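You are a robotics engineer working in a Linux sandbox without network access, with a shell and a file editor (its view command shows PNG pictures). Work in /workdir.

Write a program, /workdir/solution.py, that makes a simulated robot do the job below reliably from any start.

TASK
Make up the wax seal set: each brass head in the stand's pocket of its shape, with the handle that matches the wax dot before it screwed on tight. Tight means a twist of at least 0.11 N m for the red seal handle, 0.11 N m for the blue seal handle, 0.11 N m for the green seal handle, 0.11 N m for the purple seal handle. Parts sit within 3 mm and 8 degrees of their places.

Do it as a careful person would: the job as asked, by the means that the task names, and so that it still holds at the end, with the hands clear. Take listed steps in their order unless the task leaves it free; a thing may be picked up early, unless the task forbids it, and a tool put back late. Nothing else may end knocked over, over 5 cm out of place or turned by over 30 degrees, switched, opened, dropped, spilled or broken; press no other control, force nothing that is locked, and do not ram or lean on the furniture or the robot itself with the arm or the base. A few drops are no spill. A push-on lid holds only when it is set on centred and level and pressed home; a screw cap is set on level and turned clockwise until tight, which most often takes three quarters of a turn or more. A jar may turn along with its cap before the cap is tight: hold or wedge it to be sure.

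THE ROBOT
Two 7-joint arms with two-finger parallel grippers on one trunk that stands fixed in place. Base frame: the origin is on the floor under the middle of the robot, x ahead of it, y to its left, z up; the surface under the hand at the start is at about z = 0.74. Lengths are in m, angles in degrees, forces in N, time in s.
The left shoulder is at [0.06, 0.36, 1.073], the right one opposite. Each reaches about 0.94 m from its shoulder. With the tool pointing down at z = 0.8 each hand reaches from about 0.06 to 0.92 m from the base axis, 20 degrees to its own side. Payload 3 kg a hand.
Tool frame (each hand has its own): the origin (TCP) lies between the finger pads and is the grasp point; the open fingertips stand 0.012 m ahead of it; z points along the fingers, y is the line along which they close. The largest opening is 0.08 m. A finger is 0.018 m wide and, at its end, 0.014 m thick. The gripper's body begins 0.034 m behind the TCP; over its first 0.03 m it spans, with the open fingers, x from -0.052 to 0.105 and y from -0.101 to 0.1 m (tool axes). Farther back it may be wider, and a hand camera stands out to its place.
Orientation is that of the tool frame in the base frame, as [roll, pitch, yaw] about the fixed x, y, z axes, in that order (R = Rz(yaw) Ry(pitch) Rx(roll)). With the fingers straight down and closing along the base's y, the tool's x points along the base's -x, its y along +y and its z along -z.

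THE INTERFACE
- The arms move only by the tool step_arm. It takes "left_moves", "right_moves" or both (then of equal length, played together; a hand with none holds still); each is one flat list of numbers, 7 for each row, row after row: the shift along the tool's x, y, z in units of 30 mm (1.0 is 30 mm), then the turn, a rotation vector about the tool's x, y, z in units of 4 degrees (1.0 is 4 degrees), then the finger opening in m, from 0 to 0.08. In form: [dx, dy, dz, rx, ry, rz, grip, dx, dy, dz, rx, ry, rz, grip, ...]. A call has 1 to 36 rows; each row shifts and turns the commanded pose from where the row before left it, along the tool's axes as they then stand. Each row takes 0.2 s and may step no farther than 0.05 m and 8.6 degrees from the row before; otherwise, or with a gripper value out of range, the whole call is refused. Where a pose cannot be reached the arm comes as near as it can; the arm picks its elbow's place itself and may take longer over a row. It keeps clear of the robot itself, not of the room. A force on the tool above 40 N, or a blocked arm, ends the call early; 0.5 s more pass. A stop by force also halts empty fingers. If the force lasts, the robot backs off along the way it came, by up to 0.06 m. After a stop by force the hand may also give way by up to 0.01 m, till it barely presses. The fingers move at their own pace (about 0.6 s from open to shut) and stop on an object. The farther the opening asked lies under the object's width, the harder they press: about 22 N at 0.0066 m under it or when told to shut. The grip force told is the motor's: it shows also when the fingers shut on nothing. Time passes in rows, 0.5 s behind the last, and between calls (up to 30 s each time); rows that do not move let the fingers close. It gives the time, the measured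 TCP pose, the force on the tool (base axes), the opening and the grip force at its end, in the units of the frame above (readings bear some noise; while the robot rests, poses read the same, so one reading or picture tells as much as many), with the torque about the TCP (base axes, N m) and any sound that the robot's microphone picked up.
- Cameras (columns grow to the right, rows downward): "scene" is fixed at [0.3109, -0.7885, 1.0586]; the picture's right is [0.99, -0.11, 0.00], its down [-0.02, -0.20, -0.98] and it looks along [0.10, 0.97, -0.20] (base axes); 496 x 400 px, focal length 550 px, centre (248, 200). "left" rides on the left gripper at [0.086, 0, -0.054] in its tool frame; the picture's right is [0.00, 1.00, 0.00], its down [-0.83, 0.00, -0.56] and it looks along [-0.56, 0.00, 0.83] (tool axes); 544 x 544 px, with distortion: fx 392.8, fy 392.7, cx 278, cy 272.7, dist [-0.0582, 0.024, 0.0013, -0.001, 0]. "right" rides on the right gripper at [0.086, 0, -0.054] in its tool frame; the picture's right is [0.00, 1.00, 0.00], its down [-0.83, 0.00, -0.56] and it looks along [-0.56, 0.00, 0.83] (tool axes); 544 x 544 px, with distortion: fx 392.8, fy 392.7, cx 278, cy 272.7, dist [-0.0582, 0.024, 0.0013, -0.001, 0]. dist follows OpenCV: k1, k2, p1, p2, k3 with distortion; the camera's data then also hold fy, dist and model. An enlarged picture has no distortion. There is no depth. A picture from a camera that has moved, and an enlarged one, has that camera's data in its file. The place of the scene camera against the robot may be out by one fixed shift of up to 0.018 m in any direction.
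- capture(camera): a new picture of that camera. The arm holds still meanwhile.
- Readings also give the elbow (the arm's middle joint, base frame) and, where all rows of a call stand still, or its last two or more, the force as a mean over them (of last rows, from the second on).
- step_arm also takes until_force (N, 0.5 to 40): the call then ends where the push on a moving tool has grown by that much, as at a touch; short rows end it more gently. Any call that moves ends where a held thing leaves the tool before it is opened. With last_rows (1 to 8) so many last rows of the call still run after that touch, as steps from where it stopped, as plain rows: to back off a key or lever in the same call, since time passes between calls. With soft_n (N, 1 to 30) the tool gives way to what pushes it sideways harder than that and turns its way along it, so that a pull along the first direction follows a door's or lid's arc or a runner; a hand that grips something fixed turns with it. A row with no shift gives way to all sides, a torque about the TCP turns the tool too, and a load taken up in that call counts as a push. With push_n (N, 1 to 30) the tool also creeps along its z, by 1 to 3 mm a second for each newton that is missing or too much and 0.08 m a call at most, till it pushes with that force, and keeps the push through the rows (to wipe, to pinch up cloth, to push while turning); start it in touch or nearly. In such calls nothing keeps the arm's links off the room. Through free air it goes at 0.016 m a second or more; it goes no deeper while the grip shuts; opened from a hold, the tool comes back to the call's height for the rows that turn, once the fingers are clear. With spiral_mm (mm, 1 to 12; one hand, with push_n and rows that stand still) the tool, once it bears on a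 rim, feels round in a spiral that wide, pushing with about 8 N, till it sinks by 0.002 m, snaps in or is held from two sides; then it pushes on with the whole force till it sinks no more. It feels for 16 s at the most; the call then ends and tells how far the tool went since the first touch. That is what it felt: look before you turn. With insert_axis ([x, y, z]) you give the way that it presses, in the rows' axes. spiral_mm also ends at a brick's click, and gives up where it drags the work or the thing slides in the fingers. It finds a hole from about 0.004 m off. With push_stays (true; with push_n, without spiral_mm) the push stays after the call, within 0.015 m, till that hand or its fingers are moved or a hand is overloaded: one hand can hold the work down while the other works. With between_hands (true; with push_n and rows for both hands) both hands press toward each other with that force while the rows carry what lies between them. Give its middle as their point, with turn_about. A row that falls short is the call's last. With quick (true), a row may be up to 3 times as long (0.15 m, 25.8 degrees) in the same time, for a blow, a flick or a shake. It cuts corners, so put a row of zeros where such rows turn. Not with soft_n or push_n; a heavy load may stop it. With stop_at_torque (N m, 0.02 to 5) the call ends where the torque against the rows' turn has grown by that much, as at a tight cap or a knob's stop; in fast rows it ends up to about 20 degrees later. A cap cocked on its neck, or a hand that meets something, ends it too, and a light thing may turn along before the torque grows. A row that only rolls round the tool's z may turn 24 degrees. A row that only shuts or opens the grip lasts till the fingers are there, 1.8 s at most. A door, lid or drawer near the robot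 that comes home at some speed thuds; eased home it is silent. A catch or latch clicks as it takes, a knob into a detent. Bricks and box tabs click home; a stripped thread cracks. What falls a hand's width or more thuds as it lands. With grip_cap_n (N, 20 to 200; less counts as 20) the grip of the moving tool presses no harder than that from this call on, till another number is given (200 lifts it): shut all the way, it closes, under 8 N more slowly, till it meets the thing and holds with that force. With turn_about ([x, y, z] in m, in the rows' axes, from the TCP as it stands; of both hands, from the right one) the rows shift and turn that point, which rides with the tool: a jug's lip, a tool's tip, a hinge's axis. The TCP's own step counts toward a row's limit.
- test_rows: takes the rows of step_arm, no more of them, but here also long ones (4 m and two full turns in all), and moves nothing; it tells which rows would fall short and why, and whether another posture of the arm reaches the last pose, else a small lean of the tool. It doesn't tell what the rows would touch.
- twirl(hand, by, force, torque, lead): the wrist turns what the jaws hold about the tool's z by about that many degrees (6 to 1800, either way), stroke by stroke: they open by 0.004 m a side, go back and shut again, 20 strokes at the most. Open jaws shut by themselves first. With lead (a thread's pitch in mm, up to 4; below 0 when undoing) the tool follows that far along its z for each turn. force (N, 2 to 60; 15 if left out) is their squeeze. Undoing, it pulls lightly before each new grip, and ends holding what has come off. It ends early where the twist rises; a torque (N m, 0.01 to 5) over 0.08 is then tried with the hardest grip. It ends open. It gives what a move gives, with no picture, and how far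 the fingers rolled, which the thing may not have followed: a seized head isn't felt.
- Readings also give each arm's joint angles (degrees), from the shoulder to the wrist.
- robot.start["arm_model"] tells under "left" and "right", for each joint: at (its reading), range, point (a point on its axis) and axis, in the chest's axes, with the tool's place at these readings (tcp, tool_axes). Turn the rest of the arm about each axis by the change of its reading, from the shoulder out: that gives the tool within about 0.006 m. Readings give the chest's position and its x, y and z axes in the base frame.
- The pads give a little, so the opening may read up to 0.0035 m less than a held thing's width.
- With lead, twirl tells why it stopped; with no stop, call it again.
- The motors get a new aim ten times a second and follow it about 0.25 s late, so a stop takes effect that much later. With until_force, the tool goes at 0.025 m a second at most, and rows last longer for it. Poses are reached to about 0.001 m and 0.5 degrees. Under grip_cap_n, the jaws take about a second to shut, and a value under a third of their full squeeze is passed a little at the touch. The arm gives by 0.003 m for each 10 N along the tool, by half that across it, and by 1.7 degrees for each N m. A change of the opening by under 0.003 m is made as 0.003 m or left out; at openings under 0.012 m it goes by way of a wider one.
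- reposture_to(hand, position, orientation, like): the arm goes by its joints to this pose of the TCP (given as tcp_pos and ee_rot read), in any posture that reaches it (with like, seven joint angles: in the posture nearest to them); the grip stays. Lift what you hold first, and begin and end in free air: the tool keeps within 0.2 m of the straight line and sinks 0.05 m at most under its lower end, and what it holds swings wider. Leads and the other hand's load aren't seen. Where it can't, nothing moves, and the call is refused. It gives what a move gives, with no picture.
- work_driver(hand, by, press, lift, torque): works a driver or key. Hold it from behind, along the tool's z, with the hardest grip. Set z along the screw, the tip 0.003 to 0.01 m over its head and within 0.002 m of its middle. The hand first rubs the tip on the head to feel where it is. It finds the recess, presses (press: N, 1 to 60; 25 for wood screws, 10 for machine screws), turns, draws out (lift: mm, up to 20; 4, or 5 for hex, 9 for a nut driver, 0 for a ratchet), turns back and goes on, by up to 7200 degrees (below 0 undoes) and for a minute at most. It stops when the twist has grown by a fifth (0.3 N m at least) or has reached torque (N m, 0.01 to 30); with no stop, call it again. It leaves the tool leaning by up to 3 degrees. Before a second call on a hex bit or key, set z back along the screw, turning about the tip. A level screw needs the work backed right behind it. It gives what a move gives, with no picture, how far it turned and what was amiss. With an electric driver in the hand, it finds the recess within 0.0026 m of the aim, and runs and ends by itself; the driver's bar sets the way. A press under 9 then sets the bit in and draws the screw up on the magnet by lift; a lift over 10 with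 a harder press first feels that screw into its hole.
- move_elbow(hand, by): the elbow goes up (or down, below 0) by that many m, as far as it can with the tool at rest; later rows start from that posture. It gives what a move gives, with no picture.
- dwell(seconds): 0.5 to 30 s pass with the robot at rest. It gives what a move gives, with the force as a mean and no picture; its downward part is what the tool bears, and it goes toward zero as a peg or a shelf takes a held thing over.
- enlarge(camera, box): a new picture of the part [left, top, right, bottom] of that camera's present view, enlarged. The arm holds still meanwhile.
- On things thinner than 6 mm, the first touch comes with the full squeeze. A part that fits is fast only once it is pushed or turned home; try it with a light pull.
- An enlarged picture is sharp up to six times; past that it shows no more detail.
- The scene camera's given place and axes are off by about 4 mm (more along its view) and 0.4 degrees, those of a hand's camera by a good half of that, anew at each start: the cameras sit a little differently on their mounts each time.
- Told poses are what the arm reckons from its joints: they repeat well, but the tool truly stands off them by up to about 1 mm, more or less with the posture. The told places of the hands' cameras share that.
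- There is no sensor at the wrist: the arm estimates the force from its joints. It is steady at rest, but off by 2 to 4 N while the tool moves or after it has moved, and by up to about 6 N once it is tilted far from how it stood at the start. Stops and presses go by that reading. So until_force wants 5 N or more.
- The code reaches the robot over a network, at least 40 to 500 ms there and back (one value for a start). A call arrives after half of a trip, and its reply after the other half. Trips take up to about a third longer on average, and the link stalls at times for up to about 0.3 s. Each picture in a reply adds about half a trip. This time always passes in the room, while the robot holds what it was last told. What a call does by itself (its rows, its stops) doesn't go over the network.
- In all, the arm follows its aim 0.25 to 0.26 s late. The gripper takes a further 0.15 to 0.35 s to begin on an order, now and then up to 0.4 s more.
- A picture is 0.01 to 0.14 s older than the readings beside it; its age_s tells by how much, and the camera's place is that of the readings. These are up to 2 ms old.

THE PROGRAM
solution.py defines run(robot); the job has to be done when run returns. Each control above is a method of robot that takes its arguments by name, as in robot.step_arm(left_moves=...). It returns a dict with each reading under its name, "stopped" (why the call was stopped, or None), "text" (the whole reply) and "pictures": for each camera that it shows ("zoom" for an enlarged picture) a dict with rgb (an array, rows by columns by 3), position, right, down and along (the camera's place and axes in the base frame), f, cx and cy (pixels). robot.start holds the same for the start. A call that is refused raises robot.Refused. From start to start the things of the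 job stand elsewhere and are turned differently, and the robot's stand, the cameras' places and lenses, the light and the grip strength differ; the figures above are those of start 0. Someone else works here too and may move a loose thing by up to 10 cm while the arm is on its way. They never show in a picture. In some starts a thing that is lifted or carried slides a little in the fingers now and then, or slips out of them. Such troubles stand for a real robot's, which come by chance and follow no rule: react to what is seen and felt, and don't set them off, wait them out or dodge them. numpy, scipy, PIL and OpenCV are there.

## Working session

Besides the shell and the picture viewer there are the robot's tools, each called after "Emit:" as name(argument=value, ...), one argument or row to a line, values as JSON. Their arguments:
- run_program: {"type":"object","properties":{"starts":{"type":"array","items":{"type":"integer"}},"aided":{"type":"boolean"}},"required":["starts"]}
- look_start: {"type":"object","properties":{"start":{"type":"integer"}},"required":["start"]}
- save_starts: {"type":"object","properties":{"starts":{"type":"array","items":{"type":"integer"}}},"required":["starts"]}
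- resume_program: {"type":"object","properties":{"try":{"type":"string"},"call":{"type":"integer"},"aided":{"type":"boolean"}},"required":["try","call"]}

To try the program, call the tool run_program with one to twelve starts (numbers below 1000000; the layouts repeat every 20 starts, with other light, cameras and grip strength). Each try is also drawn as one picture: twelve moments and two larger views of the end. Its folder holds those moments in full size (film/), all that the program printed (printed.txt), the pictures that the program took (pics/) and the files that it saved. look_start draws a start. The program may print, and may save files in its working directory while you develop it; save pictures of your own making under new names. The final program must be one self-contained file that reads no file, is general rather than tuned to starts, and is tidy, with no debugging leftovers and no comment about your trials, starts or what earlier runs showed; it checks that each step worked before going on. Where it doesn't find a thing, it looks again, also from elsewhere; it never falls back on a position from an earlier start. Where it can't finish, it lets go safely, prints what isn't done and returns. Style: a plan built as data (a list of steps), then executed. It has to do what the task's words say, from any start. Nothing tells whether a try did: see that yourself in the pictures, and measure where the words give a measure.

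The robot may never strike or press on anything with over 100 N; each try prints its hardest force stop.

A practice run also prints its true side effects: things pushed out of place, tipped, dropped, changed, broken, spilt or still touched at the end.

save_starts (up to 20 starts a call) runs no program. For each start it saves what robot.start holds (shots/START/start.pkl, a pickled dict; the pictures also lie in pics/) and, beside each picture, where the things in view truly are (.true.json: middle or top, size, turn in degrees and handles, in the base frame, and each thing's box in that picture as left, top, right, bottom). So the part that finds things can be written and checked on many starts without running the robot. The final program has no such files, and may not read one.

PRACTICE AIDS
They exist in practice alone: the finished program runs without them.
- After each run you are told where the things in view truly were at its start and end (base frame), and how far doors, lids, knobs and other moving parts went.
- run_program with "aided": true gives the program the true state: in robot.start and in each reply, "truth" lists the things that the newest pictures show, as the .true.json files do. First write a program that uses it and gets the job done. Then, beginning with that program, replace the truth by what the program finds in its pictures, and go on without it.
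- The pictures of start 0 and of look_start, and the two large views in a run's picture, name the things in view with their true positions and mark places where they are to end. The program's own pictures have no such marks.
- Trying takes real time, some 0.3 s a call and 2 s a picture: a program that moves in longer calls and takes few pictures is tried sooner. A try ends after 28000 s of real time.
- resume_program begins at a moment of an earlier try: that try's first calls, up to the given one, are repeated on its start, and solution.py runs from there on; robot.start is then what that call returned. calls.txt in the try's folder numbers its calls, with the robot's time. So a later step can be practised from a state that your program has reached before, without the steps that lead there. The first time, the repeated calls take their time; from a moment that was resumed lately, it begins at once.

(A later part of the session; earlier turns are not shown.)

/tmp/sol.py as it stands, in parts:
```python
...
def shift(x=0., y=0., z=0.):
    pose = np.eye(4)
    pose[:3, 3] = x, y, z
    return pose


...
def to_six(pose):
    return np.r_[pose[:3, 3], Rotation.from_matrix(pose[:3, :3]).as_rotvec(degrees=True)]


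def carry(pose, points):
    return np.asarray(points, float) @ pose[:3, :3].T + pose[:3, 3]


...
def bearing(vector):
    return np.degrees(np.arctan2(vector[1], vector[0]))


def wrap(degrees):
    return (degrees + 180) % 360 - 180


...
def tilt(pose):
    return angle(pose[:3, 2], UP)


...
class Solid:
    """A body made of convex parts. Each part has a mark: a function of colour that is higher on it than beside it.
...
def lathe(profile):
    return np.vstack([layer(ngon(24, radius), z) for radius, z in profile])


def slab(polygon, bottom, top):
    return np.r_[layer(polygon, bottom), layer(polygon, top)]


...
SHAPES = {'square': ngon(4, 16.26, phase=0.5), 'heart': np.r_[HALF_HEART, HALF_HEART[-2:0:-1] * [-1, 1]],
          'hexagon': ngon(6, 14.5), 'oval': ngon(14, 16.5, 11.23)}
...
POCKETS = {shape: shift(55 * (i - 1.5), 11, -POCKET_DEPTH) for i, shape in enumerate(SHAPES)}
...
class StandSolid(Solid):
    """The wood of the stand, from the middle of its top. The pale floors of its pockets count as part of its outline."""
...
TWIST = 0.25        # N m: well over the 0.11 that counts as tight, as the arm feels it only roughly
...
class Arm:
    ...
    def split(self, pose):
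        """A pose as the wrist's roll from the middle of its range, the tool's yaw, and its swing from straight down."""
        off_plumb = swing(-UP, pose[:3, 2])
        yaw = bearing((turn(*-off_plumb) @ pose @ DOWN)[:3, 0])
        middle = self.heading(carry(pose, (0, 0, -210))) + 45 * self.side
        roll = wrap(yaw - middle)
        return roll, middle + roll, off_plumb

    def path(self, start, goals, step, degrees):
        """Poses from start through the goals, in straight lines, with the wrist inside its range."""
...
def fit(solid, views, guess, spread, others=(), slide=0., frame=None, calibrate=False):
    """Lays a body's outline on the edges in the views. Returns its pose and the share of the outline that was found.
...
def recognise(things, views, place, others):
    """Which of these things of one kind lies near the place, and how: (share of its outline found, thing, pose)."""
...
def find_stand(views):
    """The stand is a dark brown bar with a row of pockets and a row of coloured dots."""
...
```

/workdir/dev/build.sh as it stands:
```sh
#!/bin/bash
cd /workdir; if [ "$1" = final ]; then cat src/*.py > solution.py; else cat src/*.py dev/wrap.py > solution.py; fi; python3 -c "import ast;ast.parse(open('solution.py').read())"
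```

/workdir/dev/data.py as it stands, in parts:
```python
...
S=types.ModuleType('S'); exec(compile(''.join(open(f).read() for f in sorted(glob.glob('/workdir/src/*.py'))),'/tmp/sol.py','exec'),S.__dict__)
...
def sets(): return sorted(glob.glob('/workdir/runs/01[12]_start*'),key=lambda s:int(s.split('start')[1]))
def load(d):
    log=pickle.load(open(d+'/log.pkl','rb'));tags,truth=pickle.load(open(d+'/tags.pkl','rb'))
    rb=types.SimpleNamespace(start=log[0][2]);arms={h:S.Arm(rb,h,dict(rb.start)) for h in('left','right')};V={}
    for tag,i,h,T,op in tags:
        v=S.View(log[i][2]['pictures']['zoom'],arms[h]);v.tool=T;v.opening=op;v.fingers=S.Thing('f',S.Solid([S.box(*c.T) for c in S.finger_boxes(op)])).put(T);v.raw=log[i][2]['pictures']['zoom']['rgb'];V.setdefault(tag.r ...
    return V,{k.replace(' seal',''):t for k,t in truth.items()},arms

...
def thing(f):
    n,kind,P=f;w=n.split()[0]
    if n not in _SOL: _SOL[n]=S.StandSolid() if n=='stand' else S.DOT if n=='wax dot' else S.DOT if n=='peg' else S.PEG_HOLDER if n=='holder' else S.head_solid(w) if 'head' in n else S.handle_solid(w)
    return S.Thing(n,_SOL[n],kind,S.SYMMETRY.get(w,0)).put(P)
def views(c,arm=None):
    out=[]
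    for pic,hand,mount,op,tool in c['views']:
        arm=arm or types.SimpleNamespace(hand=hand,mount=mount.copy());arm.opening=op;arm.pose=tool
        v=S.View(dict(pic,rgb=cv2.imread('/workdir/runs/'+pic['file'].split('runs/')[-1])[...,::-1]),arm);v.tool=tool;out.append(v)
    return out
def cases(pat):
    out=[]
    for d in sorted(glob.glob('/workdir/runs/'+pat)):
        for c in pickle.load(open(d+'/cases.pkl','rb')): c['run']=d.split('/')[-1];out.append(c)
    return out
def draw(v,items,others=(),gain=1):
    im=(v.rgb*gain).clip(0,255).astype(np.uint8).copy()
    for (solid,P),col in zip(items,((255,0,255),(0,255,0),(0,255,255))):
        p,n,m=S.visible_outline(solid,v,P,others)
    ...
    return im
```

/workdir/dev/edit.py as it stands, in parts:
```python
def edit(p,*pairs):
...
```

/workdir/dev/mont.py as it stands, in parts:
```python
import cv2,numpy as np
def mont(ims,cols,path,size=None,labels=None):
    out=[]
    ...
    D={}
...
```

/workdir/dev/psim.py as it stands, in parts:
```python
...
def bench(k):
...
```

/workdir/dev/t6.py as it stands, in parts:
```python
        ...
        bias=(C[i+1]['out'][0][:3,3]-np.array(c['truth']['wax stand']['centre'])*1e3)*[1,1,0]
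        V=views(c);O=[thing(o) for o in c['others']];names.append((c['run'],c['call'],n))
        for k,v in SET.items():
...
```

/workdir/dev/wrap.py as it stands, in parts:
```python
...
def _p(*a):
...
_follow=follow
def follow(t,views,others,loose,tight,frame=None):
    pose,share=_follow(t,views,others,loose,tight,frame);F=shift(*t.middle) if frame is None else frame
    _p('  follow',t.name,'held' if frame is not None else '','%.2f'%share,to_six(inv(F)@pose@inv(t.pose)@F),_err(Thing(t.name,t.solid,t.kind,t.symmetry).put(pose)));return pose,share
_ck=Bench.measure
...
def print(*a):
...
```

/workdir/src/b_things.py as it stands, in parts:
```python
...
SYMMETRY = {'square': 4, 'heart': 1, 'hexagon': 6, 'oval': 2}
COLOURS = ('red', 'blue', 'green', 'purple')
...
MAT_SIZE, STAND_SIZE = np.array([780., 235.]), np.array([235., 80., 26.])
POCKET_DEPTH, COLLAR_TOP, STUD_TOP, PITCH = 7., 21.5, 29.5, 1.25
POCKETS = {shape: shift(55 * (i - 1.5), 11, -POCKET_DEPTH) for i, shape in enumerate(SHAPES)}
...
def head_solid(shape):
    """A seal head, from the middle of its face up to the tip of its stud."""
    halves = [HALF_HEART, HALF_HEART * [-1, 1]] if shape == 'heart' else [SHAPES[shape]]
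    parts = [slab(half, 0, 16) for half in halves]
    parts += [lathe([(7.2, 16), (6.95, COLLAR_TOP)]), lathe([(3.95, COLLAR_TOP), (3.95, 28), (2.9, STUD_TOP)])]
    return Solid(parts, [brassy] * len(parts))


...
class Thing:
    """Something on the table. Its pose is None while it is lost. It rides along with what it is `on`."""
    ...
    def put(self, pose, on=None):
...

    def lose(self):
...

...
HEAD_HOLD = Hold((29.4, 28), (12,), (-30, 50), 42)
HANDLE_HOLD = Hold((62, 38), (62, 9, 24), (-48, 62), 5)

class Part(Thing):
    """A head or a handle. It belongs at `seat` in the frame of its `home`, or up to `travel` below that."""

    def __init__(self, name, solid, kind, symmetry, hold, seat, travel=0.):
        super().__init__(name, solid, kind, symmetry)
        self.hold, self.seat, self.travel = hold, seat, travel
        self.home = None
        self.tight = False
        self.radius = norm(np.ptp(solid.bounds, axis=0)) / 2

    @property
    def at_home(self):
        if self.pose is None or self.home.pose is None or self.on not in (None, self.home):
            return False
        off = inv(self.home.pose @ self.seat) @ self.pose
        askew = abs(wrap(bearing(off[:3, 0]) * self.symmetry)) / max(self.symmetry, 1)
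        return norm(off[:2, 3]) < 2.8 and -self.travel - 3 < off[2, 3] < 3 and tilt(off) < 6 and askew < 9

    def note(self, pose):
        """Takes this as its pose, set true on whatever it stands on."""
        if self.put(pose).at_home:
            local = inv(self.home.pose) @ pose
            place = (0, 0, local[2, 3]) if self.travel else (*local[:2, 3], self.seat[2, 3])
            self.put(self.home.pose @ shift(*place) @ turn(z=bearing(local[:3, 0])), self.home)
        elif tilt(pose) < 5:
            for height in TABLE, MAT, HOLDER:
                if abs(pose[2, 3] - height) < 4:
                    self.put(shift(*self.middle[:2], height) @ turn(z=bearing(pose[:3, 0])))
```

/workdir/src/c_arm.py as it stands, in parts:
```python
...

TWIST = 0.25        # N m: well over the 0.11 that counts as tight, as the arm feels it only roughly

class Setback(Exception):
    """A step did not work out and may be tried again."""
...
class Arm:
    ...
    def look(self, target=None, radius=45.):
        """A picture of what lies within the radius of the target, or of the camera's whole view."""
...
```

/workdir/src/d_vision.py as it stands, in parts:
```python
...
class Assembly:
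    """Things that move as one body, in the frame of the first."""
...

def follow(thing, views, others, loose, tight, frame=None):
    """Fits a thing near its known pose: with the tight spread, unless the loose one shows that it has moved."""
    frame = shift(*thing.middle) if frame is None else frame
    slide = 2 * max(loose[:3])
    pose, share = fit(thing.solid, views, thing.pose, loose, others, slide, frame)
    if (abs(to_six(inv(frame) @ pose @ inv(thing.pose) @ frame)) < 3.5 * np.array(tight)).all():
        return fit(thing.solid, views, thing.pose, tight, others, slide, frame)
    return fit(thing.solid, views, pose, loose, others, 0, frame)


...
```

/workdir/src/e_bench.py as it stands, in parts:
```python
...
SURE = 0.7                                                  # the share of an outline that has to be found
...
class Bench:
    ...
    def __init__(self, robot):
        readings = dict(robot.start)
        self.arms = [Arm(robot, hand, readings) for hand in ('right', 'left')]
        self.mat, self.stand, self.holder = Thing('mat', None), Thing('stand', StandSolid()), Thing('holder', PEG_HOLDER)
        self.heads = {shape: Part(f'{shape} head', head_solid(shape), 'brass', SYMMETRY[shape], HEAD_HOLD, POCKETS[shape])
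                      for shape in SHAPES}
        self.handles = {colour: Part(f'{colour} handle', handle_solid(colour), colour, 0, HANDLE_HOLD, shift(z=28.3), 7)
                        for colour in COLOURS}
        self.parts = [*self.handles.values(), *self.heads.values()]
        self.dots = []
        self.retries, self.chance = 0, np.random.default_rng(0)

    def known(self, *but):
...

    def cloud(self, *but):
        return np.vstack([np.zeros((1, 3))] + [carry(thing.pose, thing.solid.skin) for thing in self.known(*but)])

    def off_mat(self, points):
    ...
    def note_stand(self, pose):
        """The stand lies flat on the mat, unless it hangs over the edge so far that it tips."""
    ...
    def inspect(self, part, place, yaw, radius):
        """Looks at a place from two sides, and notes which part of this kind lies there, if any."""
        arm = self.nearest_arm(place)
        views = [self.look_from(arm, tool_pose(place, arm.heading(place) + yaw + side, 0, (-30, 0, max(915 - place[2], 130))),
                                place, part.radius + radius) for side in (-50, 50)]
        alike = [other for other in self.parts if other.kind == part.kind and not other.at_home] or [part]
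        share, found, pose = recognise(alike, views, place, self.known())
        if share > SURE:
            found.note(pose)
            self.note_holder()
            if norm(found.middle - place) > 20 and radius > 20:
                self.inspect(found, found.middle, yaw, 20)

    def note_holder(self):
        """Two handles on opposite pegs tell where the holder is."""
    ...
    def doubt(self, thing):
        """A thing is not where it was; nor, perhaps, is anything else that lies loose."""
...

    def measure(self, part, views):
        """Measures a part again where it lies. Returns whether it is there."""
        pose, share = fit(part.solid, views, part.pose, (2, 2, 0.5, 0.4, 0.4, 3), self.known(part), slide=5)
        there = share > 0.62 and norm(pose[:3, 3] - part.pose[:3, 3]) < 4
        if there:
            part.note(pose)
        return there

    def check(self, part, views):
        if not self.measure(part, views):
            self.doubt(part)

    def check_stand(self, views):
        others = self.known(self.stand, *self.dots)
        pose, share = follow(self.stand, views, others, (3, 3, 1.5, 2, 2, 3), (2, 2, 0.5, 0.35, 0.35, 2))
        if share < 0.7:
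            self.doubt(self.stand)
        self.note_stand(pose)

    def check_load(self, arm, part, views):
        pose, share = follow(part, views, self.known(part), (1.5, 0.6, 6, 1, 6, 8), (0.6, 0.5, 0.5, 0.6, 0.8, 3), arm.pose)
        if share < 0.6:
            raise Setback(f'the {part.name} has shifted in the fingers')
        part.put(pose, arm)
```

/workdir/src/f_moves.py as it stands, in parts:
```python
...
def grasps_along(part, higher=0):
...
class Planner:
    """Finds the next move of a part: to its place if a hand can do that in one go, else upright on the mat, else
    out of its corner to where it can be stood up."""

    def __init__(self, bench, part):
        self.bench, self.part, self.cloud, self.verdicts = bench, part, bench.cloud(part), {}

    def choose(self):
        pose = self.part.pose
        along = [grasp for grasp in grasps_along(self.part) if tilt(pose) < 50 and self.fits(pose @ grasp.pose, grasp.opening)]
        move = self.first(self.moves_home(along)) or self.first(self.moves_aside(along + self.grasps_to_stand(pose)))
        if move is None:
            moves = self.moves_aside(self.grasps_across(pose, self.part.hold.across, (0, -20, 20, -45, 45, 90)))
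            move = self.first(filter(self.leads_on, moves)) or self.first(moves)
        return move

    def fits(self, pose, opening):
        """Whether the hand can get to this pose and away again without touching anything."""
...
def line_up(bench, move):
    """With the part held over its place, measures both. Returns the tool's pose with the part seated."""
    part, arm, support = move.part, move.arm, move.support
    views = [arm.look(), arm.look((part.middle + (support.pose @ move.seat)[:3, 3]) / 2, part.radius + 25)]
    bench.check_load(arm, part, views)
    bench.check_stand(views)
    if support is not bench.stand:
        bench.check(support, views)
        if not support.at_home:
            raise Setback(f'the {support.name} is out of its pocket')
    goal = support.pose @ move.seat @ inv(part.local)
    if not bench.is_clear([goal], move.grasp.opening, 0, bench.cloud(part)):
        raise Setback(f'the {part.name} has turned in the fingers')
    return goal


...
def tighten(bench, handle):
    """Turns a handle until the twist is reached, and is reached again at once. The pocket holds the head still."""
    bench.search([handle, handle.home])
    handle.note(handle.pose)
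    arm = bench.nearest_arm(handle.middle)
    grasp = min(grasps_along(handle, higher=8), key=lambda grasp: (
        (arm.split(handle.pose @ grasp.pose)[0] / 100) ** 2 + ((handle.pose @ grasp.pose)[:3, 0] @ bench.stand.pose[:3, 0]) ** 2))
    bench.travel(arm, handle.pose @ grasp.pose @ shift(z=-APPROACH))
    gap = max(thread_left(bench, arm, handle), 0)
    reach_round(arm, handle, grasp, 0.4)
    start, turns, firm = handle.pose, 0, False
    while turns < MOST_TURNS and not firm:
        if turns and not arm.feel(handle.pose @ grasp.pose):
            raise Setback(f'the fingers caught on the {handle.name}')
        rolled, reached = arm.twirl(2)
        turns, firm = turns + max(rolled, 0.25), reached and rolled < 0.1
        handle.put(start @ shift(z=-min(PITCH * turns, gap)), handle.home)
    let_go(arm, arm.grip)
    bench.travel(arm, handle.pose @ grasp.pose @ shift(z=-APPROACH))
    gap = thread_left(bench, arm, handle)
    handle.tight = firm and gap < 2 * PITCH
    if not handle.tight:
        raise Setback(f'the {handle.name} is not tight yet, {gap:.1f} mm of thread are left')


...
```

```bash
cd /workdir && export OMP_NUM_THREADS=1; cat > /tmp/a.py <<'E'
import sys;sys.path.insert(0,'dev')
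from data import *
C=cases('01[79]*');R=[];B={}
for i,c in enumerate(C):
    if c['fn']=='follow' and 'head' in c['thing'][0] and C[i+1]['fn']=='follow' and S.tilt(c['thing'][2])<15:
        t=thing(c['thing']);F=c['args'][2];n=t.name
        sb=F[:3,:3].T@(C[i+1]['out'][0][:3,3]-np.array(c['truth']['wax stand']['centre'])*1e3)
        hb=F[:3,:3].T@(S.carry(c['out'][0],t.solid.bounds.mean(0))-np.array(c['truth'][n]['centre'])*1e3)
        d=C[i+3];ok=d['fn']=='check' and d['thing'][0]==n and C[i+2]['thing'][0]=='stand'
        off=[np.nan]*2
        if ok:
            St=[o for o in d['others'] if o[0]=='stand'][0][2]
            off=(F[:3,:3].T@(d['out'][0]-St@S.POCKETS[n.split()[0]])[:3,3])[:2]
        r=np.r_[ok,sb[:2],hb[:2],off];R.append(r);B.setdefault(n,[]).append(r)
        if not ok: print(c['run'],c['call'],n,r[1:5],(hb-sb)[:2])
R=np.array(R);print(np.nanmean(R,0),np.nanmedian(R,0),np.nanstd(R,0))
for n,b in B.items(): print(n,len(b),np.nanmedian(b,0))
E
python3 /tmp/a.py
```

```text
017_start24 111 heart head [-0.25 -0.28  0.05 -0.41] [ 0.31 -0.12]
019_start0 103 square head [ 0.97 -0.29 -0.64 -0.52] [-1.62 -0.22]
019_start0 113 square head [ 0.71  0.11 -1.06 -0.63] [-1.77 -0.74]
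019_start0 241 oval head [ 0.74  0.31 -0.42 -0.47] [-1.17 -0.78]
019_start0 251 oval head [ 1.8   0.4  -0.13 -0.15] [-1.94 -0.56]
019_start0 264 oval head [ 1.29  0.37 -0.57 -0.43] [-1.86 -0.8 ]
019_start31 130 oval head [-0.01 -0.67 -4.64 -0.1 ] [-4.63  0.57]
019_start33 260 square head [ 0.91  0.38 -0.38  0.14] [-1.28 -0.24]
019_start33 270 square head [ 0.79  1.19 -0.1  -0.36] [-0.89 -1.55]
[ 0.86  0.14  0.13 -0.66 -0.05  0.05  0.04] [ 1.    0.2   0.16 -0.49 -0.09  0.14  0.04] [0.35 0.62 0.51 1.07 0.4  0.45 0.31]
square head 16 [ 1.    0.41  0.2  -0.46 -0.06  0.18  0.03]
heart head 15 [ 1.    0.33  0.11 -0.49 -0.17  0.16 -0.03]
hexagon head 14 [ 1.   -0.13  0.42 -0.79  0.2  -0.17  0.04]
oval head 18 [ 1.    0.35  0.24 -0.39 -0.1  -0.03  0.09]
```

```bash
cd /workdir && export OMP_NUM_THREADS=1; cat > /tmp/a.py <<'E'
import sys;sys.path.insert(0,'dev')
from data import *
C=cases('01[79]*');B={}
for i,c in enumerate(C):
    if c['fn'] in('check','follow','thread_left'):
        t=thing(c['thing']);n=t.name;F=c['views'][0][4];P=c['out'][0]
        if S.tilt(P)>3 or S.tilt(F)<176 or c['out'][1]<.8: continue
        T=np.array(c['truth']['wax stand' if n=='stand' else n]['centre'])*1e3
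        e=F[:3,:3].T@(S.carry(P,t.solid.bounds.mean(0))-T)
        where='held' if c['fn']=='follow' and n!='stand' else 'pocket' if 'head' in n and P[2,3]>760 else c['fn']
        if n=='stand': where='%d'%(round(F[2,3]/30)*30)
        B.setdefault((n if 'handle' not in n else 'handle',where),[]).append(e)
for k,b in sorted(B.items()): print(k,len(b),np.mean(b,0),np.std(b,0))
print(C[5]['truth']['square head'],C[5]['truth']['wax stand'])
E
python3 /tmp/a.py
```

```text
('handle', 'check') 52 [-0.48 -0.17  0.05] [0.59 0.38 0.46]
('handle', 'held') 43 [-0.02 -0.09 -0.03] [0.6  0.38 0.66]
('handle', 'thread_left') 141 [-0.35 -0.17  1.18] [0.77 0.43 0.97]
('heart head', 'check') 15 [-0.6  -0.13  0.4 ] [0.41 0.49 0.25]
('heart head', 'held') 13 [-0.41 -0.11 -0.03] [0.43 0.33 0.43]
('heart head', 'pocket') 53 [-0.11 -0.05 -0.12] [0.48 0.47 0.2 ]
('hexagon head', 'check') 14 [-0.56 -0.05  0.52] [0.31 0.3  0.13]
('hexagon head', 'held') 13 [-0.49  0.06 -0.08] [0.66 0.47 0.33]
('hexagon head', 'pocket') 59 [-0.37 -0.27  0.02] [0.56 0.46 0.31]
('oval head', 'check') 15 [-0.26  0.07  0.45] [0.53 0.41 0.19]
('oval head', 'held') 11 [-0.15  0.09 -0.05] [0.43 0.3  0.53]
('oval head', 'pocket') 55 [-0.15 -0.12  0.02] [0.45 0.44 0.2 ]
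('square head', 'check') 17 [-0.28  0.03  0.51] [0.45 0.38 0.13]
('square head', 'held') 12 [-0.41 -0.02 -0.05] [0.49 0.47 0.82]
('square head', 'pocket') 63 [ 0.02 -0.14  0.05] [0.67 0.43 0.3 ]
('stand', '840') 104 [ 0.14  0.14 -3.1 ] [0.55 0.52 0.45]
('stand', '900') 152 [-0.05 -0.24 -3.1 ] [0.74 0.61 0.69]
('stand', '930') 34 [-0.04 -0.19 -3.2 ] [0.71 0.55 0.35]
{'name': 'square seal head', 'centre': [0.683, 0.167, 0.751], 'size': [0.023, 0.023, 0.03], 'yaw': 61.0, 'tilt': 90, 'foot_top_z': [0.74, 0.763]} {'name': 'wax seal stand', 'centre': [0.478, -0.016, 0.762], 'size': [0.235, 0.08, 0.026], 'yaw': -102.0, 'tilt': 0, 'foot_top_z': [0.749, 0.775]}
```

```bash
cd /workdir && export OMP_NUM_THREADS=1; cat > /tmp/b.py <<'E'
import sys;sys.path.insert(0,'dev')
from data import *
C=cases('01[79]*');B={}
for i,c in enumerate(C):
    if c['fn']=='check':
        t=thing(c['thing']);n=t.name;F=c['views'][0][4];P=c['out'][0]
        if S.tilt(P)>3 or S.tilt(F)<176 or c['out'][1]<.7 or ('head' in n and P[2,3]>760 and i%4): continue
        T=np.array(c['truth'][n]['centre'])*1e3;V=views(c);O=[thing(o) for o in c['others']]
        for r,sz in((.08,.5),(.25,.5),(.25,.2)):
            if 'head' in n: t.solid.roughness=r
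            Q,s=S.fit(t.solid,V,t.pose,(2,2,sz,.4,.4,3),O,5)
            B.setdefault((n.split()[1],P[2,3]>765,r,sz),[]).append(np.r_[F[:3,:3].T@(S.carry(Q,t.solid.bounds.mean(0))-T),s])
for k,b in sorted(B.items()): print(k,len(b),np.mean(b,0),np.std(b,0))
E
python3 /tmp/b.py > /tmp/r2.txt 2>&1 &
sed -e "s/^ 'b':.*//; s/^ 'c':.*/ 'f':((.5,.5,6,.2,3,1),(.4,.5,.4,.2,.4,1)),/; s/^ 'd':.*//; s/^ 'e':.*/ 'g':((.3,.5,6,.2,2,1.5),(.5,.5,.5,.2,.5,1.5)),/; s/V=views(c);O/t.solid.roughness=.25;V=views(c);O/" dev/t6.py > /tmp/t6.py; python3 /tmp/t6.py head; wait; cat /tmp/r2.txt
```

```text
63
none  mean [-0.8  -0.24  0.18] abs [0.92 0.49 0.61 0.7  0.82 1.  ] p95 [1.99 1.07 1.33 3.46 2.83] max [ 3.87  1.23  6.65  4.91 15.88] 1.00
old   mean [-0.85 -0.22  0.18] abs [0.95 0.45 0.57 0.9  1.24 0.89] p95 [2.58 0.92 1.99 4.13 4.85] max [4.7  1.23 2.93 4.84 7.33] 0.80
a     mean [-0.51 -0.21 -0.12] abs [0.68 0.43 0.48 0.7  0.78 0.89] p95 [1.48 0.99 0.87 1.54 2.26] max [6.48 1.22 4.71 4.82 6.82] 0.75
f     mean [-0.5  -0.21 -0.14] abs [0.67 0.43 0.5  0.7  0.81 0.89] p95 [1.91 0.99 1.05 1.54 2.78] max [5.64 1.22 4.01 4.82 6.04] 0.75
g     mean [-0.42 -0.21 -0.22] abs [0.64 0.43 0.53 0.73 0.83 0.89] p95 [1.43 1.   1.03 1.5  2.6 ] max [6.34 1.22 4.59 4.82 6.59] 0.76
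('handle', np.False_, 0.08, 0.5) 51 [-0.48 -0.17  0.03  0.94] [0.6  0.39 0.45 0.04]
('handle', np.False_, 0.25, 0.2) 51 [-0.38 -0.17 -0.15  0.94] [0.52 0.39 0.1  0.04]
('handle', np.False_, 0.25, 0.5) 51 [-0.48 -0.17  0.03  0.94] [0.6  0.39 0.45 0.04]
('handle', np.True_, 0.08, 0.5) 1 [-0.61 -0.01  0.98  0.97] [0. 0. 0. 0.]
('handle', np.True_, 0.25, 0.2) 1 [-0.2  -0.01  0.32  0.97] [0. 0. 0. 0.]
('handle', np.True_, 0.25, 0.5) 1 [-0.61 -0.01  0.98  0.97] [0. 0. 0. 0.]
('head', np.False_, 0.08, 0.5) 61 [-0.42 -0.02  0.47  0.96] [0.46 0.41 0.19 0.05]
('head', np.False_, 0.25, 0.2) 61 [-0.23 -0.02  0.25  0.96] [0.48 0.41 0.05 0.04]
('head', np.False_, 0.25, 0.5) 61 [-0.22 -0.02  0.23  0.96] [0.49 0.41 0.15 0.04]
('head', np.True_, 0.08, 0.5) 56 [-0.13 -0.05  0.05  0.95] [0.46 0.44 0.24 0.03]
('head', np.True_, 0.25, 0.2) 56 [-0.22 -0.05  0.24  0.95] [0.44 0.44 0.01 0.04]
('head', np.True_, 0.25, 0.5) 56 [-0.2  -0.05  0.19  0.95] [0.43 0.44 0.07 0.03]
```

```bash
cd /workdir && export OMP_NUM_THREADS=1; cat > /tmp/b.py <<'E'
import sys;sys.path.insert(0,'dev')
from data import *
C=cases('01[79]*');B={}
def solid(shape,body,collar,thread,tip,k=1):
    halves=[S.HALF_HEART,S.HALF_HEART*[-1,1]] if shape=='heart' else [S.SHAPES[shape]]
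    parts=[S.slab(h*k,0,body) for h in halves]+[S.lathe([(7.2,body),(6.95,collar)]),S.lathe([(3.95,collar),(3.95,thread),(2.9,tip)])]
    return S.Solid(parts,[S.brassy]*len(parts),.25)
VAR=[(16,21.5,28,29.5),(16,21.8,28.3,30),(16.3,22,28.3,30),(15.7,21.8,28.3,30),(16,22,28.8,30)]
SOL={(s,v):solid(s,*v) for s in S.SHAPES for v in VAR}
for i,c in enumerate(C):
    if c['fn']=='recognise' and c['out'][0]>.7 and 'head' in c['out'][1] and i%2==int(sys.argv[1]):
        n=c['out'][1];P=c['out'][2];V=views(c);O=[thing(o) for o in c['others'] if o[0]!=n];T=np.array(c['truth'][n]['centre'])*1e3
        for v in VAR:
            sol=SOL[n.split()[0],v];Q,s=S.fit(sol,V,P,(3,3,3,10,10,10),O)
            B.setdefault((bool(S.tilt(P)>30),v),[]).append(np.r_[S.carry(Q,(0,0,15))[2]-T[2],s,abs(S.tilt(Q)-c['truth'][n]['tilt'])])
for k,b in sorted(B.items()): print(k,len(b),np.mean(b,0).round(3).tolist(),np.std(b,0))
E
python3 /tmp/b.py 0 > /tmp/r2.txt 2>&1 & python3 /tmp/b.py 1; wait; cat /tmp/r2.txt
```

```text
(False, (15.7, 21.8, 28.3, 30)) 40 [0.569, 0.942, 1.301] [0.53 0.07 2.46]
(False, (16, 21.5, 28, 29.5)) 40 [0.348, 0.948, 1.179] [0.53 0.07 2.41]
(False, (16, 21.8, 28.3, 30)) 40 [0.358, 0.945, 1.224] [0.55 0.07 2.5 ]
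(False, (16, 22, 28.8, 30)) 40 [0.37, 0.94, 1.37] [0.58 0.08 2.79]
(False, (16.3, 22, 28.3, 30)) 40 [0.143, 0.951, 1.442] [0.56 0.07 2.83]
(True, (15.7, 21.8, 28.3, 30)) 8 [0.054, 0.836, 0.696] [0.42 0.03 0.33]
(True, (16, 21.5, 28, 29.5)) 8 [0.3, 0.848, 0.353] [0.54 0.05 0.17]
(True, (16, 21.8, 28.3, 30)) 8 [0.182, 0.854, 0.225] [0.51 0.04 0.14]
(True, (16, 22, 28.8, 30)) 8 [0.177, 0.838, 0.197] [0.47 0.03 0.14]
(True, (16.3, 22, 28.3, 30)) 8 [0.436, 0.84, 0.471] [0.7  0.03 0.26]
(False, (15.7, 21.8, 28.3, 30)) 42 [0.705, 0.957, 1.011] [1.94 0.03 1.8 ]
(False, (16, 21.5, 28, 29.5)) 42 [0.53, 0.938, 1.256] [1.85 0.15 2.12]
(False, (16, 21.8, 28.3, 30)) 42 [0.497, 0.939, 1.157] [1.85 0.15 2.15]
(False, (16, 22, 28.8, 30)) 42 [0.503, 0.939, 1.162] [1.85 0.15 2.15]
(False, (16.3, 22, 28.3, 30)) 42 [0.325, 0.959, 1.308] [1.97 0.04 2.17]
(True, (15.7, 21.8, 28.3, 30)) 8 [-0.226, 0.865, 0.727] [0.65 0.03 0.33]
(True, (16, 21.5, 28, 29.5)) 8 [0.081, 0.869, 0.398] [0.66 0.03 0.19]
(True, (16, 21.8, 28.3, 30)) 8 [-0.141, 0.868, 0.259] [0.65 0.03 0.15]
(True, (16, 22, 28.8, 30)) 8 [-0.152, 0.852, 0.236] [0.64 0.02 0.17]
(True, (16.3, 22, 28.3, 30)) 8 [-0.077, 0.87, 0.387] [0.64 0.02 0.32]
```

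```bash
cd /workdir && export OMP_NUM_THREADS=1; cat > /tmp/e.py <<'E'
import sys;sys.path.insert(0,'dev')
from edit import edit
edit('src/b_things.py',
("7., 21.5, 29.5, 1.25","7., 21.8, 28.3, 1.25"),
("POCKET_DEPTH, COLLAR_TOP, STUD_TOP, PITCH","POCKET_DEPTH, COLLAR_TOP, THREAD_TOP, PITCH"),
("(3.95, 28), (2.9, STUD_TOP)])]\n    return Solid(parts, [brassy] * len(parts))","(3.95, THREAD_TOP), (2.9, 30)])]\n    return Solid(parts, [brassy] * len(parts), roughness=0.2)"),
(("class Part(Thing):","    def note(self"),'''class Part(Thing):
    """A head or a handle. It belongs at `seat` in the frame of its `home`, or up to `travel` below that. Seen within
    `leeway` of there, it can be nowhere else."""

    def __init__(self, name, solid, kind, symmetry, hold, seat, leeway, travel=0.):
        super().__init__(name, solid, kind, symmetry)
        self.hold, self.seat, self.leeway, self.travel = hold, seat, leeway, travel
        self.home = None
        self.tight = False
        self.radius = norm(np.ptp(solid.bounds, axis=0)) / 2

    @property
    def at_home(self):
        if self.pose is None or self.home.pose is None or self.on not in (None, self.home):
            return False
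        off = inv(self.home.pose @ self.seat) @ self.pose
        askew = abs(wrap(bearing(off[:3, 0]) * self.symmetry)) / max(self.symmetry, 1)
        return max(norm(off[:2, 3]), off[2, 3], -off[2, 3] - self.travel) < self.leeway and max(tilt(off), askew) < 8

'''))
edit('src/c_arm.py',("TWIST = 0.25 ","TWIST = 0.2  "))
edit('src/d_vision.py',(("def follow(","Patch = "),'''def follow(thing, views, others, frame, loose, tight, slide):
    """Fits a thing near its known pose: with the tight spread, unless the loose one shows that it has moved."""
    pose, share = fit(thing.solid, views, thing.pose, loose, others, slide, frame)
    if (abs(to_six(inv(frame) @ pose @ inv(thing.pose) @ frame)) < 2).all():
        return fit(thing.solid, views, thing.pose, tight, others, slide, frame)
    return fit(thing.solid, views, pose, loose, others, 0, frame)


'''))
edit('src/e_bench.py',
('''Part(f'{shape} head', head_solid(shape), 'brass', SYMMETRY[shape], HEAD_HOLD, POCKETS[shape])
''','''Part(f'{shape} head', head_solid(shape), 'brass', SYMMETRY[shape], HEAD_HOLD,
                                  POCKETS[shape], leeway=2.8)'''),
('''                      for shape in SHAPES}''',''' for shape in SHAPES}'''),
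('''colour, 0, HANDLE_HOLD, shift(z=28.3), 7)
                        for colour in COLOURS}''','''colour, 0, HANDLE_HOLD,
                                     shift(z=THREAD_TOP), leeway=6, travel=7) for colour in COLOURS}'''),
('''        return np.vstack([np.zeros((1, 3))] + [carry(thing.pose, thing.solid.skin) for thing in self.known(*but)])
''','''        """Points on all known things but these and what rides on them."""
        things = [thing for thing in self.known(*but) if thing.on is None or thing.on not in but]
        return np.vstack([np.zeros((1, 3))] + [carry(thing.pose, thing.solid.skin) for thing in things])
'''),
('''        if share > SURE:
            found.note(pose)
            self.note_holder()
            if norm(found.middle - place) > 20 and radius > 20:
                self.inspect(found, found.middle, yaw, 20)
''','''        if share < SURE:
            return
        middle = found.put(pose).middle
        if norm((middle - place)[:2]) > 25 and radius > 20:
            found.lose()
            self.inspect(found, middle, yaw, 20)
        found.note(pose if found.pose is None else found.pose)
        self.note_holder()
'''),
('''        """Looks at a place from two sides, and notes which part of this kind lies there, if any."""''',
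'''        """Looks at a place from two sides, and notes which part of this kind lies there, if any. One that lies
        well off the place gets a second, closer look."""'''),
(("    def measure(self",None),'''    def measure(self, part, views):
        """Measures a part again where it lies. Returns whether it is there."""
        before, seated = part.pose, part.at_home
        pose, share = fit(part.solid, views, before, (2, 2, 0.4, 0.4, 0.4, 3), self.known(part), slide=5)
        part.note(pose)
        there = share > 0.62 and norm((pose - before)[:3, 3]) < 4 and part.at_home == seated
        if not there:
            part.note(before)
        return there

    def check(self, part, views):
        if not self.measure(part, views):
            self.doubt(part)

    def check_stand(self, views):
        """Measures the stand again, together with the heads in it. It can tip only over a near edge of the mat."""
        things = [self.stand] + [head for head in self.heads.values() if head.on is self.stand]
        on_mat = carry(inv(self.mat.pose), self.stand.middle)[:2]
        about_y, about_x = abs(on_mat) > MAT_SIZE / 2 - 20
        give = np.array([0, 0, max(about_x, about_y), about_x, about_y, 0])
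        spread = np.array([2, 2, 0.25, 0.12, 0.12, 2])
        pose, share = follow(Thing('stand', Assembly(things)).put(self.stand.pose), views, self.known(*things, *self.dots),
                             self.mat.pose @ shift(*on_mat), spread + give, spread + 0.1 * give, slide=6)
        if share < 0.6:
            self.doubt(self.stand)
        self.note_stand(pose)

    def check_load(self, arm, part, views):
        """Measures a part in the fingers. It can slide down between them, or swivel about their line."""
        pose, share = follow(part, views, self.known(part), arm.pose,
                             (0.3, 0.5, 6, 0.2, 2, 1.5), (0.5, 0.5, 0.5, 0.2, 0.5, 1.5), slide=18)
        if share < 0.6:
            raise Setback(f'the {part.name} has shifted in the fingers')
        part.put(pose, arm)
'''))
edit('src/f_moves.py',
('''        pose = self.part.pose
        along = [grasp for grasp in grasps_along(self.part) if tilt(pose) < 50 and self.fits(pose @ grasp.pose, grasp.opening)]
''','''        pose, along = self.part.pose, grasps_along(self.part)
        for handle in self.riders:
            along = [grasp._replace(pose=handle.local @ grasp.pose) for grasp in grasps_along(handle)]
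        along = [grasp for grasp in along if tilt(pose) < 50 and self.fits(pose @ grasp.pose, grasp.opening)]
'''),
('''    out of its corner to where it can be stood up."""

    def __init__(self, bench, part):
''','''    out of its corner to where it can be stood up. A head that already has its handle is taken by that."""

    def __init__(self, bench, part):
        self.riders = [handle for handle in bench.handles.values() if handle.home is part and handle.at_home]
        for handle in self.riders:
            handle.note(handle.pose)
'''),
('''        if not support.at_home:
            raise Setback(f'the {support.name} is out of its pocket')
''',''),
('''"""Turns a handle until the twist is reached, and is reached again at once. The pocket holds the head still."""''',
'''"""Turns a handle until the twist is reached straight from a fresh grip. The pocket holds the head still."""'''),
("turns + max(rolled, 0.25), reached and rolled < 0.1","turns + max(rolled, 0.5), reached and rolled < 0.25"),
)
edit('dev/wrap.py',('''def follow(t,views,others,loose,tight,frame=None):
    pose,share=_follow(t,views,others,loose,tight,frame);F=shift(*t.middle) if frame is None else frame
    _p('  follow',t.name,'held' if frame is not None else '',''','''def follow(t,views,others,frame,*a,**k):
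    pose,share=_follow(t,views,others,frame,*a,**k);F=shift(*t.middle) if t.name=='stand' else frame
    _p('  follow',t.name,'held' if t.name!='stand' else '','''))
E
python3 /tmp/e.py; grep -n "STUD_TOP" src/*; cat dev/build.sh; dev/build.sh; python3 -c "import solution"; cat dev/t2.py | head -30; cat dev/psim.py | head -60
```

```text
#!/bin/bash
cd /workdir; if [ "$1" = final ]; then cat src/*.py > solution.py; else cat src/*.py dev/wrap.py > solution.py; fi; python3 -c "import ast;ast.parse(open('solution.py').read())"
from data import *
import time,sys
def draw(v,solid,P,others=()):
    im=v.rgb.clip(0,255).astype(np.uint8);p,n,m=S.visible_outline(solid,v,P,others)
    for q in v.project(S.carry(P,p)): cv2.circle(im,tuple(np.round(q).astype(int)),1,(255,0,255),-1)
    return im
if __name__=='__main__':
  ims=[];rng=np.random.default_rng(int(sys.argv[1]));aug=int(sys.argv[1])>0
  H=[S.Thing(s,S.head_solid(s),'brass',S.SYMMETRY[s]) for s in S.SHAPES];N={c:S.Thing(c,S.handle_solid(c),c) for c in S.COLOURS}
  for d in sets():
    V,T,A=load(d)
    if aug:
        G={h:np.exp(rng.uniform(-.09,.09,3)+rng.uniform(-.4,.35)) for h in A}
        for k in V:
            for v in V[k]: v.rgb=np.minimum(v.rgb*G[v.arm.hand],255).astype(np.float32)
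    P=S.find_stand(V['survey']);M=S.find_mat(V['survey'])
    def err(P,t,m=360): return np.r_[P[:2,3]-np.array(t['centre'][:2])*1e3,(S.bearing(P[:3,0])-t['yaw']+m/2)%m-m/2]
    out=['%d,%d'%(abs(err(M,T['beige project mat'],180)).max(),abs(err(P,T['wax stand'])).max())]
    for h,a in A.items(): Q,s=S.fit(S.StandSolid(),[v for v in V['stand'] if v.arm is a],P,(6,6,.7,4,4,4),slide=12,calibrate=True);out.append('%.2f'%s)
    stand=S.Thing('stand',S.StandSolid()).put(Q)
    C={k:np.array(t['centre'])*1e3 for k,t in T.items() if k.endswith(' head') or k.endswith(' handle')}
    for k in sorted(C,key=lambda k:k[-3:]):
        vs=V[k];head=k.endswith('head');kind='brass' if head else k.split()[0];t0=time.time()
        ps=[p for v in V['survey'] for p in S.patches_of(v,kind,762 if head else 805,[]) if S.norm((p.point-C[k])[:2])<25]
        s,t,p=S.recognise(H if head else [N[kind]],vs,C[k],[stand])
        if t is None: out.append('NONE '+k);continue
        e=S.carry(p,(0,0,15 if head else 39.5))-C[k]
        out.append('%s%s%s %.2f'%('' if ps else 'NOBLOB','' if t.name==k.split()[0] and S.norm(e)<2.6 and abs(S.tilt(p)-T[k]['tilt'])<2.5 else '!!!!',t.name[:3],s))
        if s<.8 : ims+=[draw(v,t.solid,p,[stand]) for v in vs]
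    print(d[-2:],' '.join(out))
"""Planning-only simulation: parts are teleported."""
from data import *
from maps import truth
import time
from scipy.spatial import ConvexHull
class Fake:
    class Refused(Exception): pass
    def __init__(s,k): s.start=pickle.load(open(f'/workdir/shots/{k}/start.pkl','rb'));s.n=0
    def test_rows(s,**k): s.n+=1;return {'text':''}
def bench(k):
    T=truth(k);rb=Fake(k);b=S.Bench(rb);b.make_way=lambda a:None
    def P(n,z): t=T[n];return S.shift(*np.array(t['centre'][:2])*1e3,z)@S.turn(z=t['yaw'])
    H=P('handle peg holder',749)
    b.mat.put(P('beige project mat',749) if 'beige project mat' in T else H@S.shift(-235))
    b.stand.put(P('wax seal stand',775))
    for (sh,h),(c,n) in zip(b.heads.items(),b.handles.items()):
        h.home=b.stand;n.home=h;t=T[sh+' seal head'];out=b.mat.pose[:3,1]*np.sign(b.mat.pose[0,1])
        h.put(S.shift(*np.array(t['centre'])*1e3)@S.turn(*np.cross(S.UP,out)*t['tilt'])@S.turn(z=t['yaw']*(t['tilt']<80)+S.bearing(out)*(t['tilt']>80))@S.shift(z=-15))
        n.put(P(c+' seal handle',761));b.note_holder()
    return b
def rests(part):
    """Stable attitudes (rotation only) of a part."""
    pts=part.solid.points;cg=np.array([0,0,9.5 if part.symmetry else 30.]);H=ConvexHull(pts);out=[]
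    for e in np.unique(H.equations.round(4),axis=0):
        R=S.turn(*S.swing(e[:3],-S.UP)) if e[2]<.999 else S.turn(180);q=S.carry(R,pts);f=q[q[:,2]<q[:,2].min()+.05,:2]
        if len(f)>2 and S.beyond(f[S.hull(f)],S.carry(R,cg)[None,:2])[0]<(-.3 if part.symmetry else 0) and S.tilt(R)<170: out.append(R)
    return out
def settle(b,part,P):
    R=min(rests(part),key=lambda R:S.angle(S.inv(R)[:3,2],S.inv(P)[:3,2])-(12 if S.tilt(R)<1 and part.symmetry else 0))
    m=S.carry(P,part.solid.bounds.mean(0));Q=S.shift(*m)@S.turn(*S.swing(P[:3,:3]@S.inv(R)[:3,2],S.UP))@S.shift(*-m)@P
    return S.shift(z=749-S.carry(Q,part.solid.points)[:,2].min())@Q
def bring(b,part,log):
    for i in range(6):
        P=part.pose
        m=S.Planner(b,part).choose()
        if m is None: log.append('STUCK');part.note(part.home.pose@part.seat);return 99
        k=part.pose@m.grasp.pose;u=m.support.pose@m.seat@m.grasp.pose
        log.append('%s%d/%d'%(m.arm.hand[0],m.arm.stretch(k),m.arm.stretch(u))+('' if m.support is not b.mat else '[%d>%d l%d,%d]'%(S.tilt(P),S.tilt(b.mat.pose@m.seat),np.sign(k[2,0])*round(180-S.tilt(k)),np.sign(u[2,0])*round(180-S.tilt(u)))))
        if m.support is not b.mat: part.note(m.support.pose@m.seat@S.shift(z=-part.travel));return i+1
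        part.note(settle(b,part,b.mat.pose@m.seat))
    part.note(part.home.pose@part.seat);return 9
def drop(b,part,rng):
    a,c=part.middle,(part.home.pose@part.seat)[:3,3];R=[r for r in rests(part) if S.tilt(r)>10]
    from scipy.spatial import cKDTree
    tree=cKDTree(b.cloud(part))
    while True:
        p=a+(c-a)*rng.random()+rng.normal(0,35,3);Q=S.turn(z=rng.uniform(0,360))@R[rng.integers(len(R))]@S.shift(*-part.solid.bounds.mean(0));Q=S.shift(*p[:2])@Q
        q=S.carry(Q,part.solid.skin);o=b.off_mat(q);z=749 if o.max()<3 else 740 if o.min()>0 and p[0]>b.mat.pose[0,3] else None
        for t,half,top in((b.stand,[117,40],775),(b.holder,[60,60],761)):
            if (abs(S.carry(S.inv(t.pose),p)[:2])-half).max()<-8: z=top
        if z is None: continue
        Q=S.shift(z=z-q[:,2].min())@Q;q=S.carry(Q,part.solid.skin);cl=b.cloud(part);d=cKDTree(cl[cl[:,2]>z+1]).query(q)[0].min()
        if d>2 and (z==775 or (abs(S.carry(S.inv(b.stand.pose),q)[:,:2])-[117.5,40]).max(1).min()>0): part.put(Q);return d
if __name__=='__main__':
    mode=sys.argv[1];rng=np.random.default_rng(int(sys.argv[2]) if len(sys.argv)>2 else 0);N={'head':[],'handle':[]};t00=time.time()
    for k in range(20):
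        b=bench(k);line=[];t0=time.time()
        for st in S.make_plan(b):
            if st.action is not S.bring_home: continue
            log=[];p=st.part
```

```bash
cd /workdir && export OMP_NUM_THREADS=1
(cd dev; timeout 500 python3 t2.py 0 > /tmp/r1.txt 2>&1 & timeout 500 python3 psim.py plain > /tmp/r2.txt 2>&1; wait); cut -c1-150 /tmp/r1.txt; grep -c STUCK /tmp/r2.txt; tail -2 /tmp/r2.txt | cut -c1-200
```

```text
t0 3,2 0.93 0.95 red 0.95 blu 0.91 gre 0.95 pur 0.95 squ 0.79 hea 0.96 hex 0.87 ova 0.95
t1 0,4 0.94 0.97 red 0.96 blu 0.97 gre 0.95 pur 0.96 squ 0.99 hea 0.96 hex 0.97 ova 0.94
22 2,1 0.96 0.95 red 0.97 blu 0.92 gre 0.93 pur 0.95 squ 0.98 hea 0.98 hex 0.98 ova 0.99
24 1,3 0.97 0.91 red 0.97 blu 0.92 gre 0.95 pur 0.95 squ 0.98 hea 0.99 hex 0.98 ova 0.95
25 2,4 0.98 0.96 red 0.96 blu 0.94 gre 0.96 pur 0.94 squ 0.99 hea 0.99 hex 0.88 ova 0.96
26 3,4 0.97 0.98 red 0.95 blu 0.93 gre 0.94 pur 0.93 squ 1.00 hea 0.95 hex 0.98 ova 0.99
29 2,3 0.95 0.90 red 0.96 blu 0.92 gre 0.95 pur 0.95 squ 0.93 hea 0.98 hex 0.99 ova 0.99
31 2,1 0.92 0.94 red 0.71 blu 0.68 gre 0.65 pur 0.53 squ 0.92 hea 0.96 hex 0.94 ova 0.66
33 3,2 0.94 0.97 red 0.95 blu 0.96 gre 0.95 pur 0.96 squ 0.90 hea 0.99 hex 0.99 ova 0.99
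35 2,3 0.93 0.92 red 0.96 blu 0.89 gre 0.94 pur 0.96 squ 0.97 hea 0.93 hex 0.98 ova 0.97
37 2,1 0.96 0.96 red 0.96 blu 0.94 gre 0.93 pur 0.93 squ 0.98 hea 0.97 hex 0.99 ova 0.95
38 2,3 0.98 0.98 red 0.95 blu 0.95 gre 0.95 pur 0.95 squ 1.00 hea 0.99 hex 0.99 ova 0.96
0
handle {1: 79, 2: 1}
39s
```

```bash
cd /workdir && export OMP_NUM_THREADS=1; head -12 runs/019_start31/trace.txt | cut -c1-140; cat > /tmp/a.py <<'E'
import sys;sys.path.insert(0,'dev')
from data import *
d=[s for s in sets() if s.endswith('31')][0];V,T,A=load(d)
P=S.find_stand(V['survey'])
for h,a in A.items(): Q,s=S.fit(S.StandSolid(),[v for v in V['stand'] if v.arm is a],P,(6,6,.7,4,4,4),slide=12,calibrate=True);print(h,s,S.to_six(a.mount),S.to_six(Q),len([v for v in V['stand'] if v.arm is a]))
print(T['wax stand']);ims=[]
for k in('purple handle','oval head'):
    t=thing((k,'brass' if 'head' in k else 'purple',np.eye(4)));t.local=None;C=np.array(T[k]['centre'])*1e3
    s,_,p=S.recognise([t],V[k],C,[]);print(s,S.to_six(p),C,[v.arm.hand for v in V[k]])
    ims+=[draw(v,[(t.solid,p)]) for v in V[k]]
mont(ims,3,'v/a1.png',400)
E
python3 /tmp/a.py
```

```text
  18   46 calib 0.93 [-0.23  1.37  4.45 -0.19 -0.09 -0.35] [ 683.84  236.12  774.53    0.02   -0.15 -169.12]
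  27   77 calib 0.96 [-1.8   1.34 -0.97  0.13 -0.03  0.03] [ 683.6   235.91  774.81   -0.15    0.16 -169.74]
  32   94 inspect [ 661. -117.  805.] 0.94 ('red handle', 'tilt 0.1 z 761.1', 'true-err [-0.1 -0.5  0.3] yaw 0 tilt 0')
  36  105 inspect [ 591. -187.  805.] 0.92 ('blue handle', 'tilt 0.2 z 761.7', 'true-err [-0.2 -0.3  0.9] yaw 0 tilt 0')
  40  116 inspect [ 658. -191.  805.] 0.87 ('green handle', 'tilt 0.3 z 761.5', 'true-err [-0.4 -0.6  0.7] yaw 0 tilt 0')
  44  126 inspect [ 596. -119.  805.] 0.93 ('purple handle', 'tilt 0.2 z 761.6', 'true-err [-0.3 -0.6  0.8] yaw 0 tilt 0')
  48  137 inspect [528. -17. 762.] 0.94 ('oval head', 'tilt 0.4 z 749.2', 'true-err [ 0.1 -0.5 -0.1] yaw -1 tilt 0')
  52  148 inspect [528.  39. 762.] 0.98 ('heart head', 'tilt 0.3 z 749.4', 'true-err [-0.7 -1.   0.2] yaw -0 tilt 0')
  57  166 inspect [756. 114. 762.] 0.97 ('hexagon head', 'tilt 27.9 z 745.7', 'true-err [ 0.2 -0.2 -0.3] yaw 0 tilt 27')
  61  177 inspect [772. 374. 762.] 0.92 ('square head', 'tilt 36.4 z 745.8', 'true-err [ 0.6 -1.3 -0.3] yaw 1 tilt 36')
  63  177 MOVE hexagon head left -> mat take [764. 112. 756.] roll 64 lean 20 s 689 put [632.  23. 767.] roll 10 lean 30 s 588 rest 18 g 0.0
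  65  184   check hexagon head 0.84 [-1.1  -0.02  0.39  0.01  0.42  0.27] true-err [-0.9 -0.2  0.1] yaw 0 tilt 27 
left 0.921935987509758 [-0.24  1.41  4.1  -0.21 -0.08 -0.32] [ 683.83  236.13  774.91    0.03   -0.23 -169.16] 4
right 0.9434523809523809 [-0.73  0.03 -1.59 -0.   -0.03  0.  ] [ 684.92  235.81  774.98   -0.23   -0.12 -169.76] 1
{'name': 'wax seal stand', 'centre': [0.684, 0.237, 0.762], 'size': [0.235, 0.08, 0.026], 'yaw': -170.0, 'tilt': 0, 'foot_top_z': [0.749, 0.775]}
0.531328320802005 [ 590.85 -122.77  760.21   -0.07   -0.16    1.79] [ 591. -123.  800.] ['right', 'right']
0.6600985221674877 [526.48 -16.89 747.72  -1.05   0.65  72.65] [527. -17. 764.] ['right', 'right']
```

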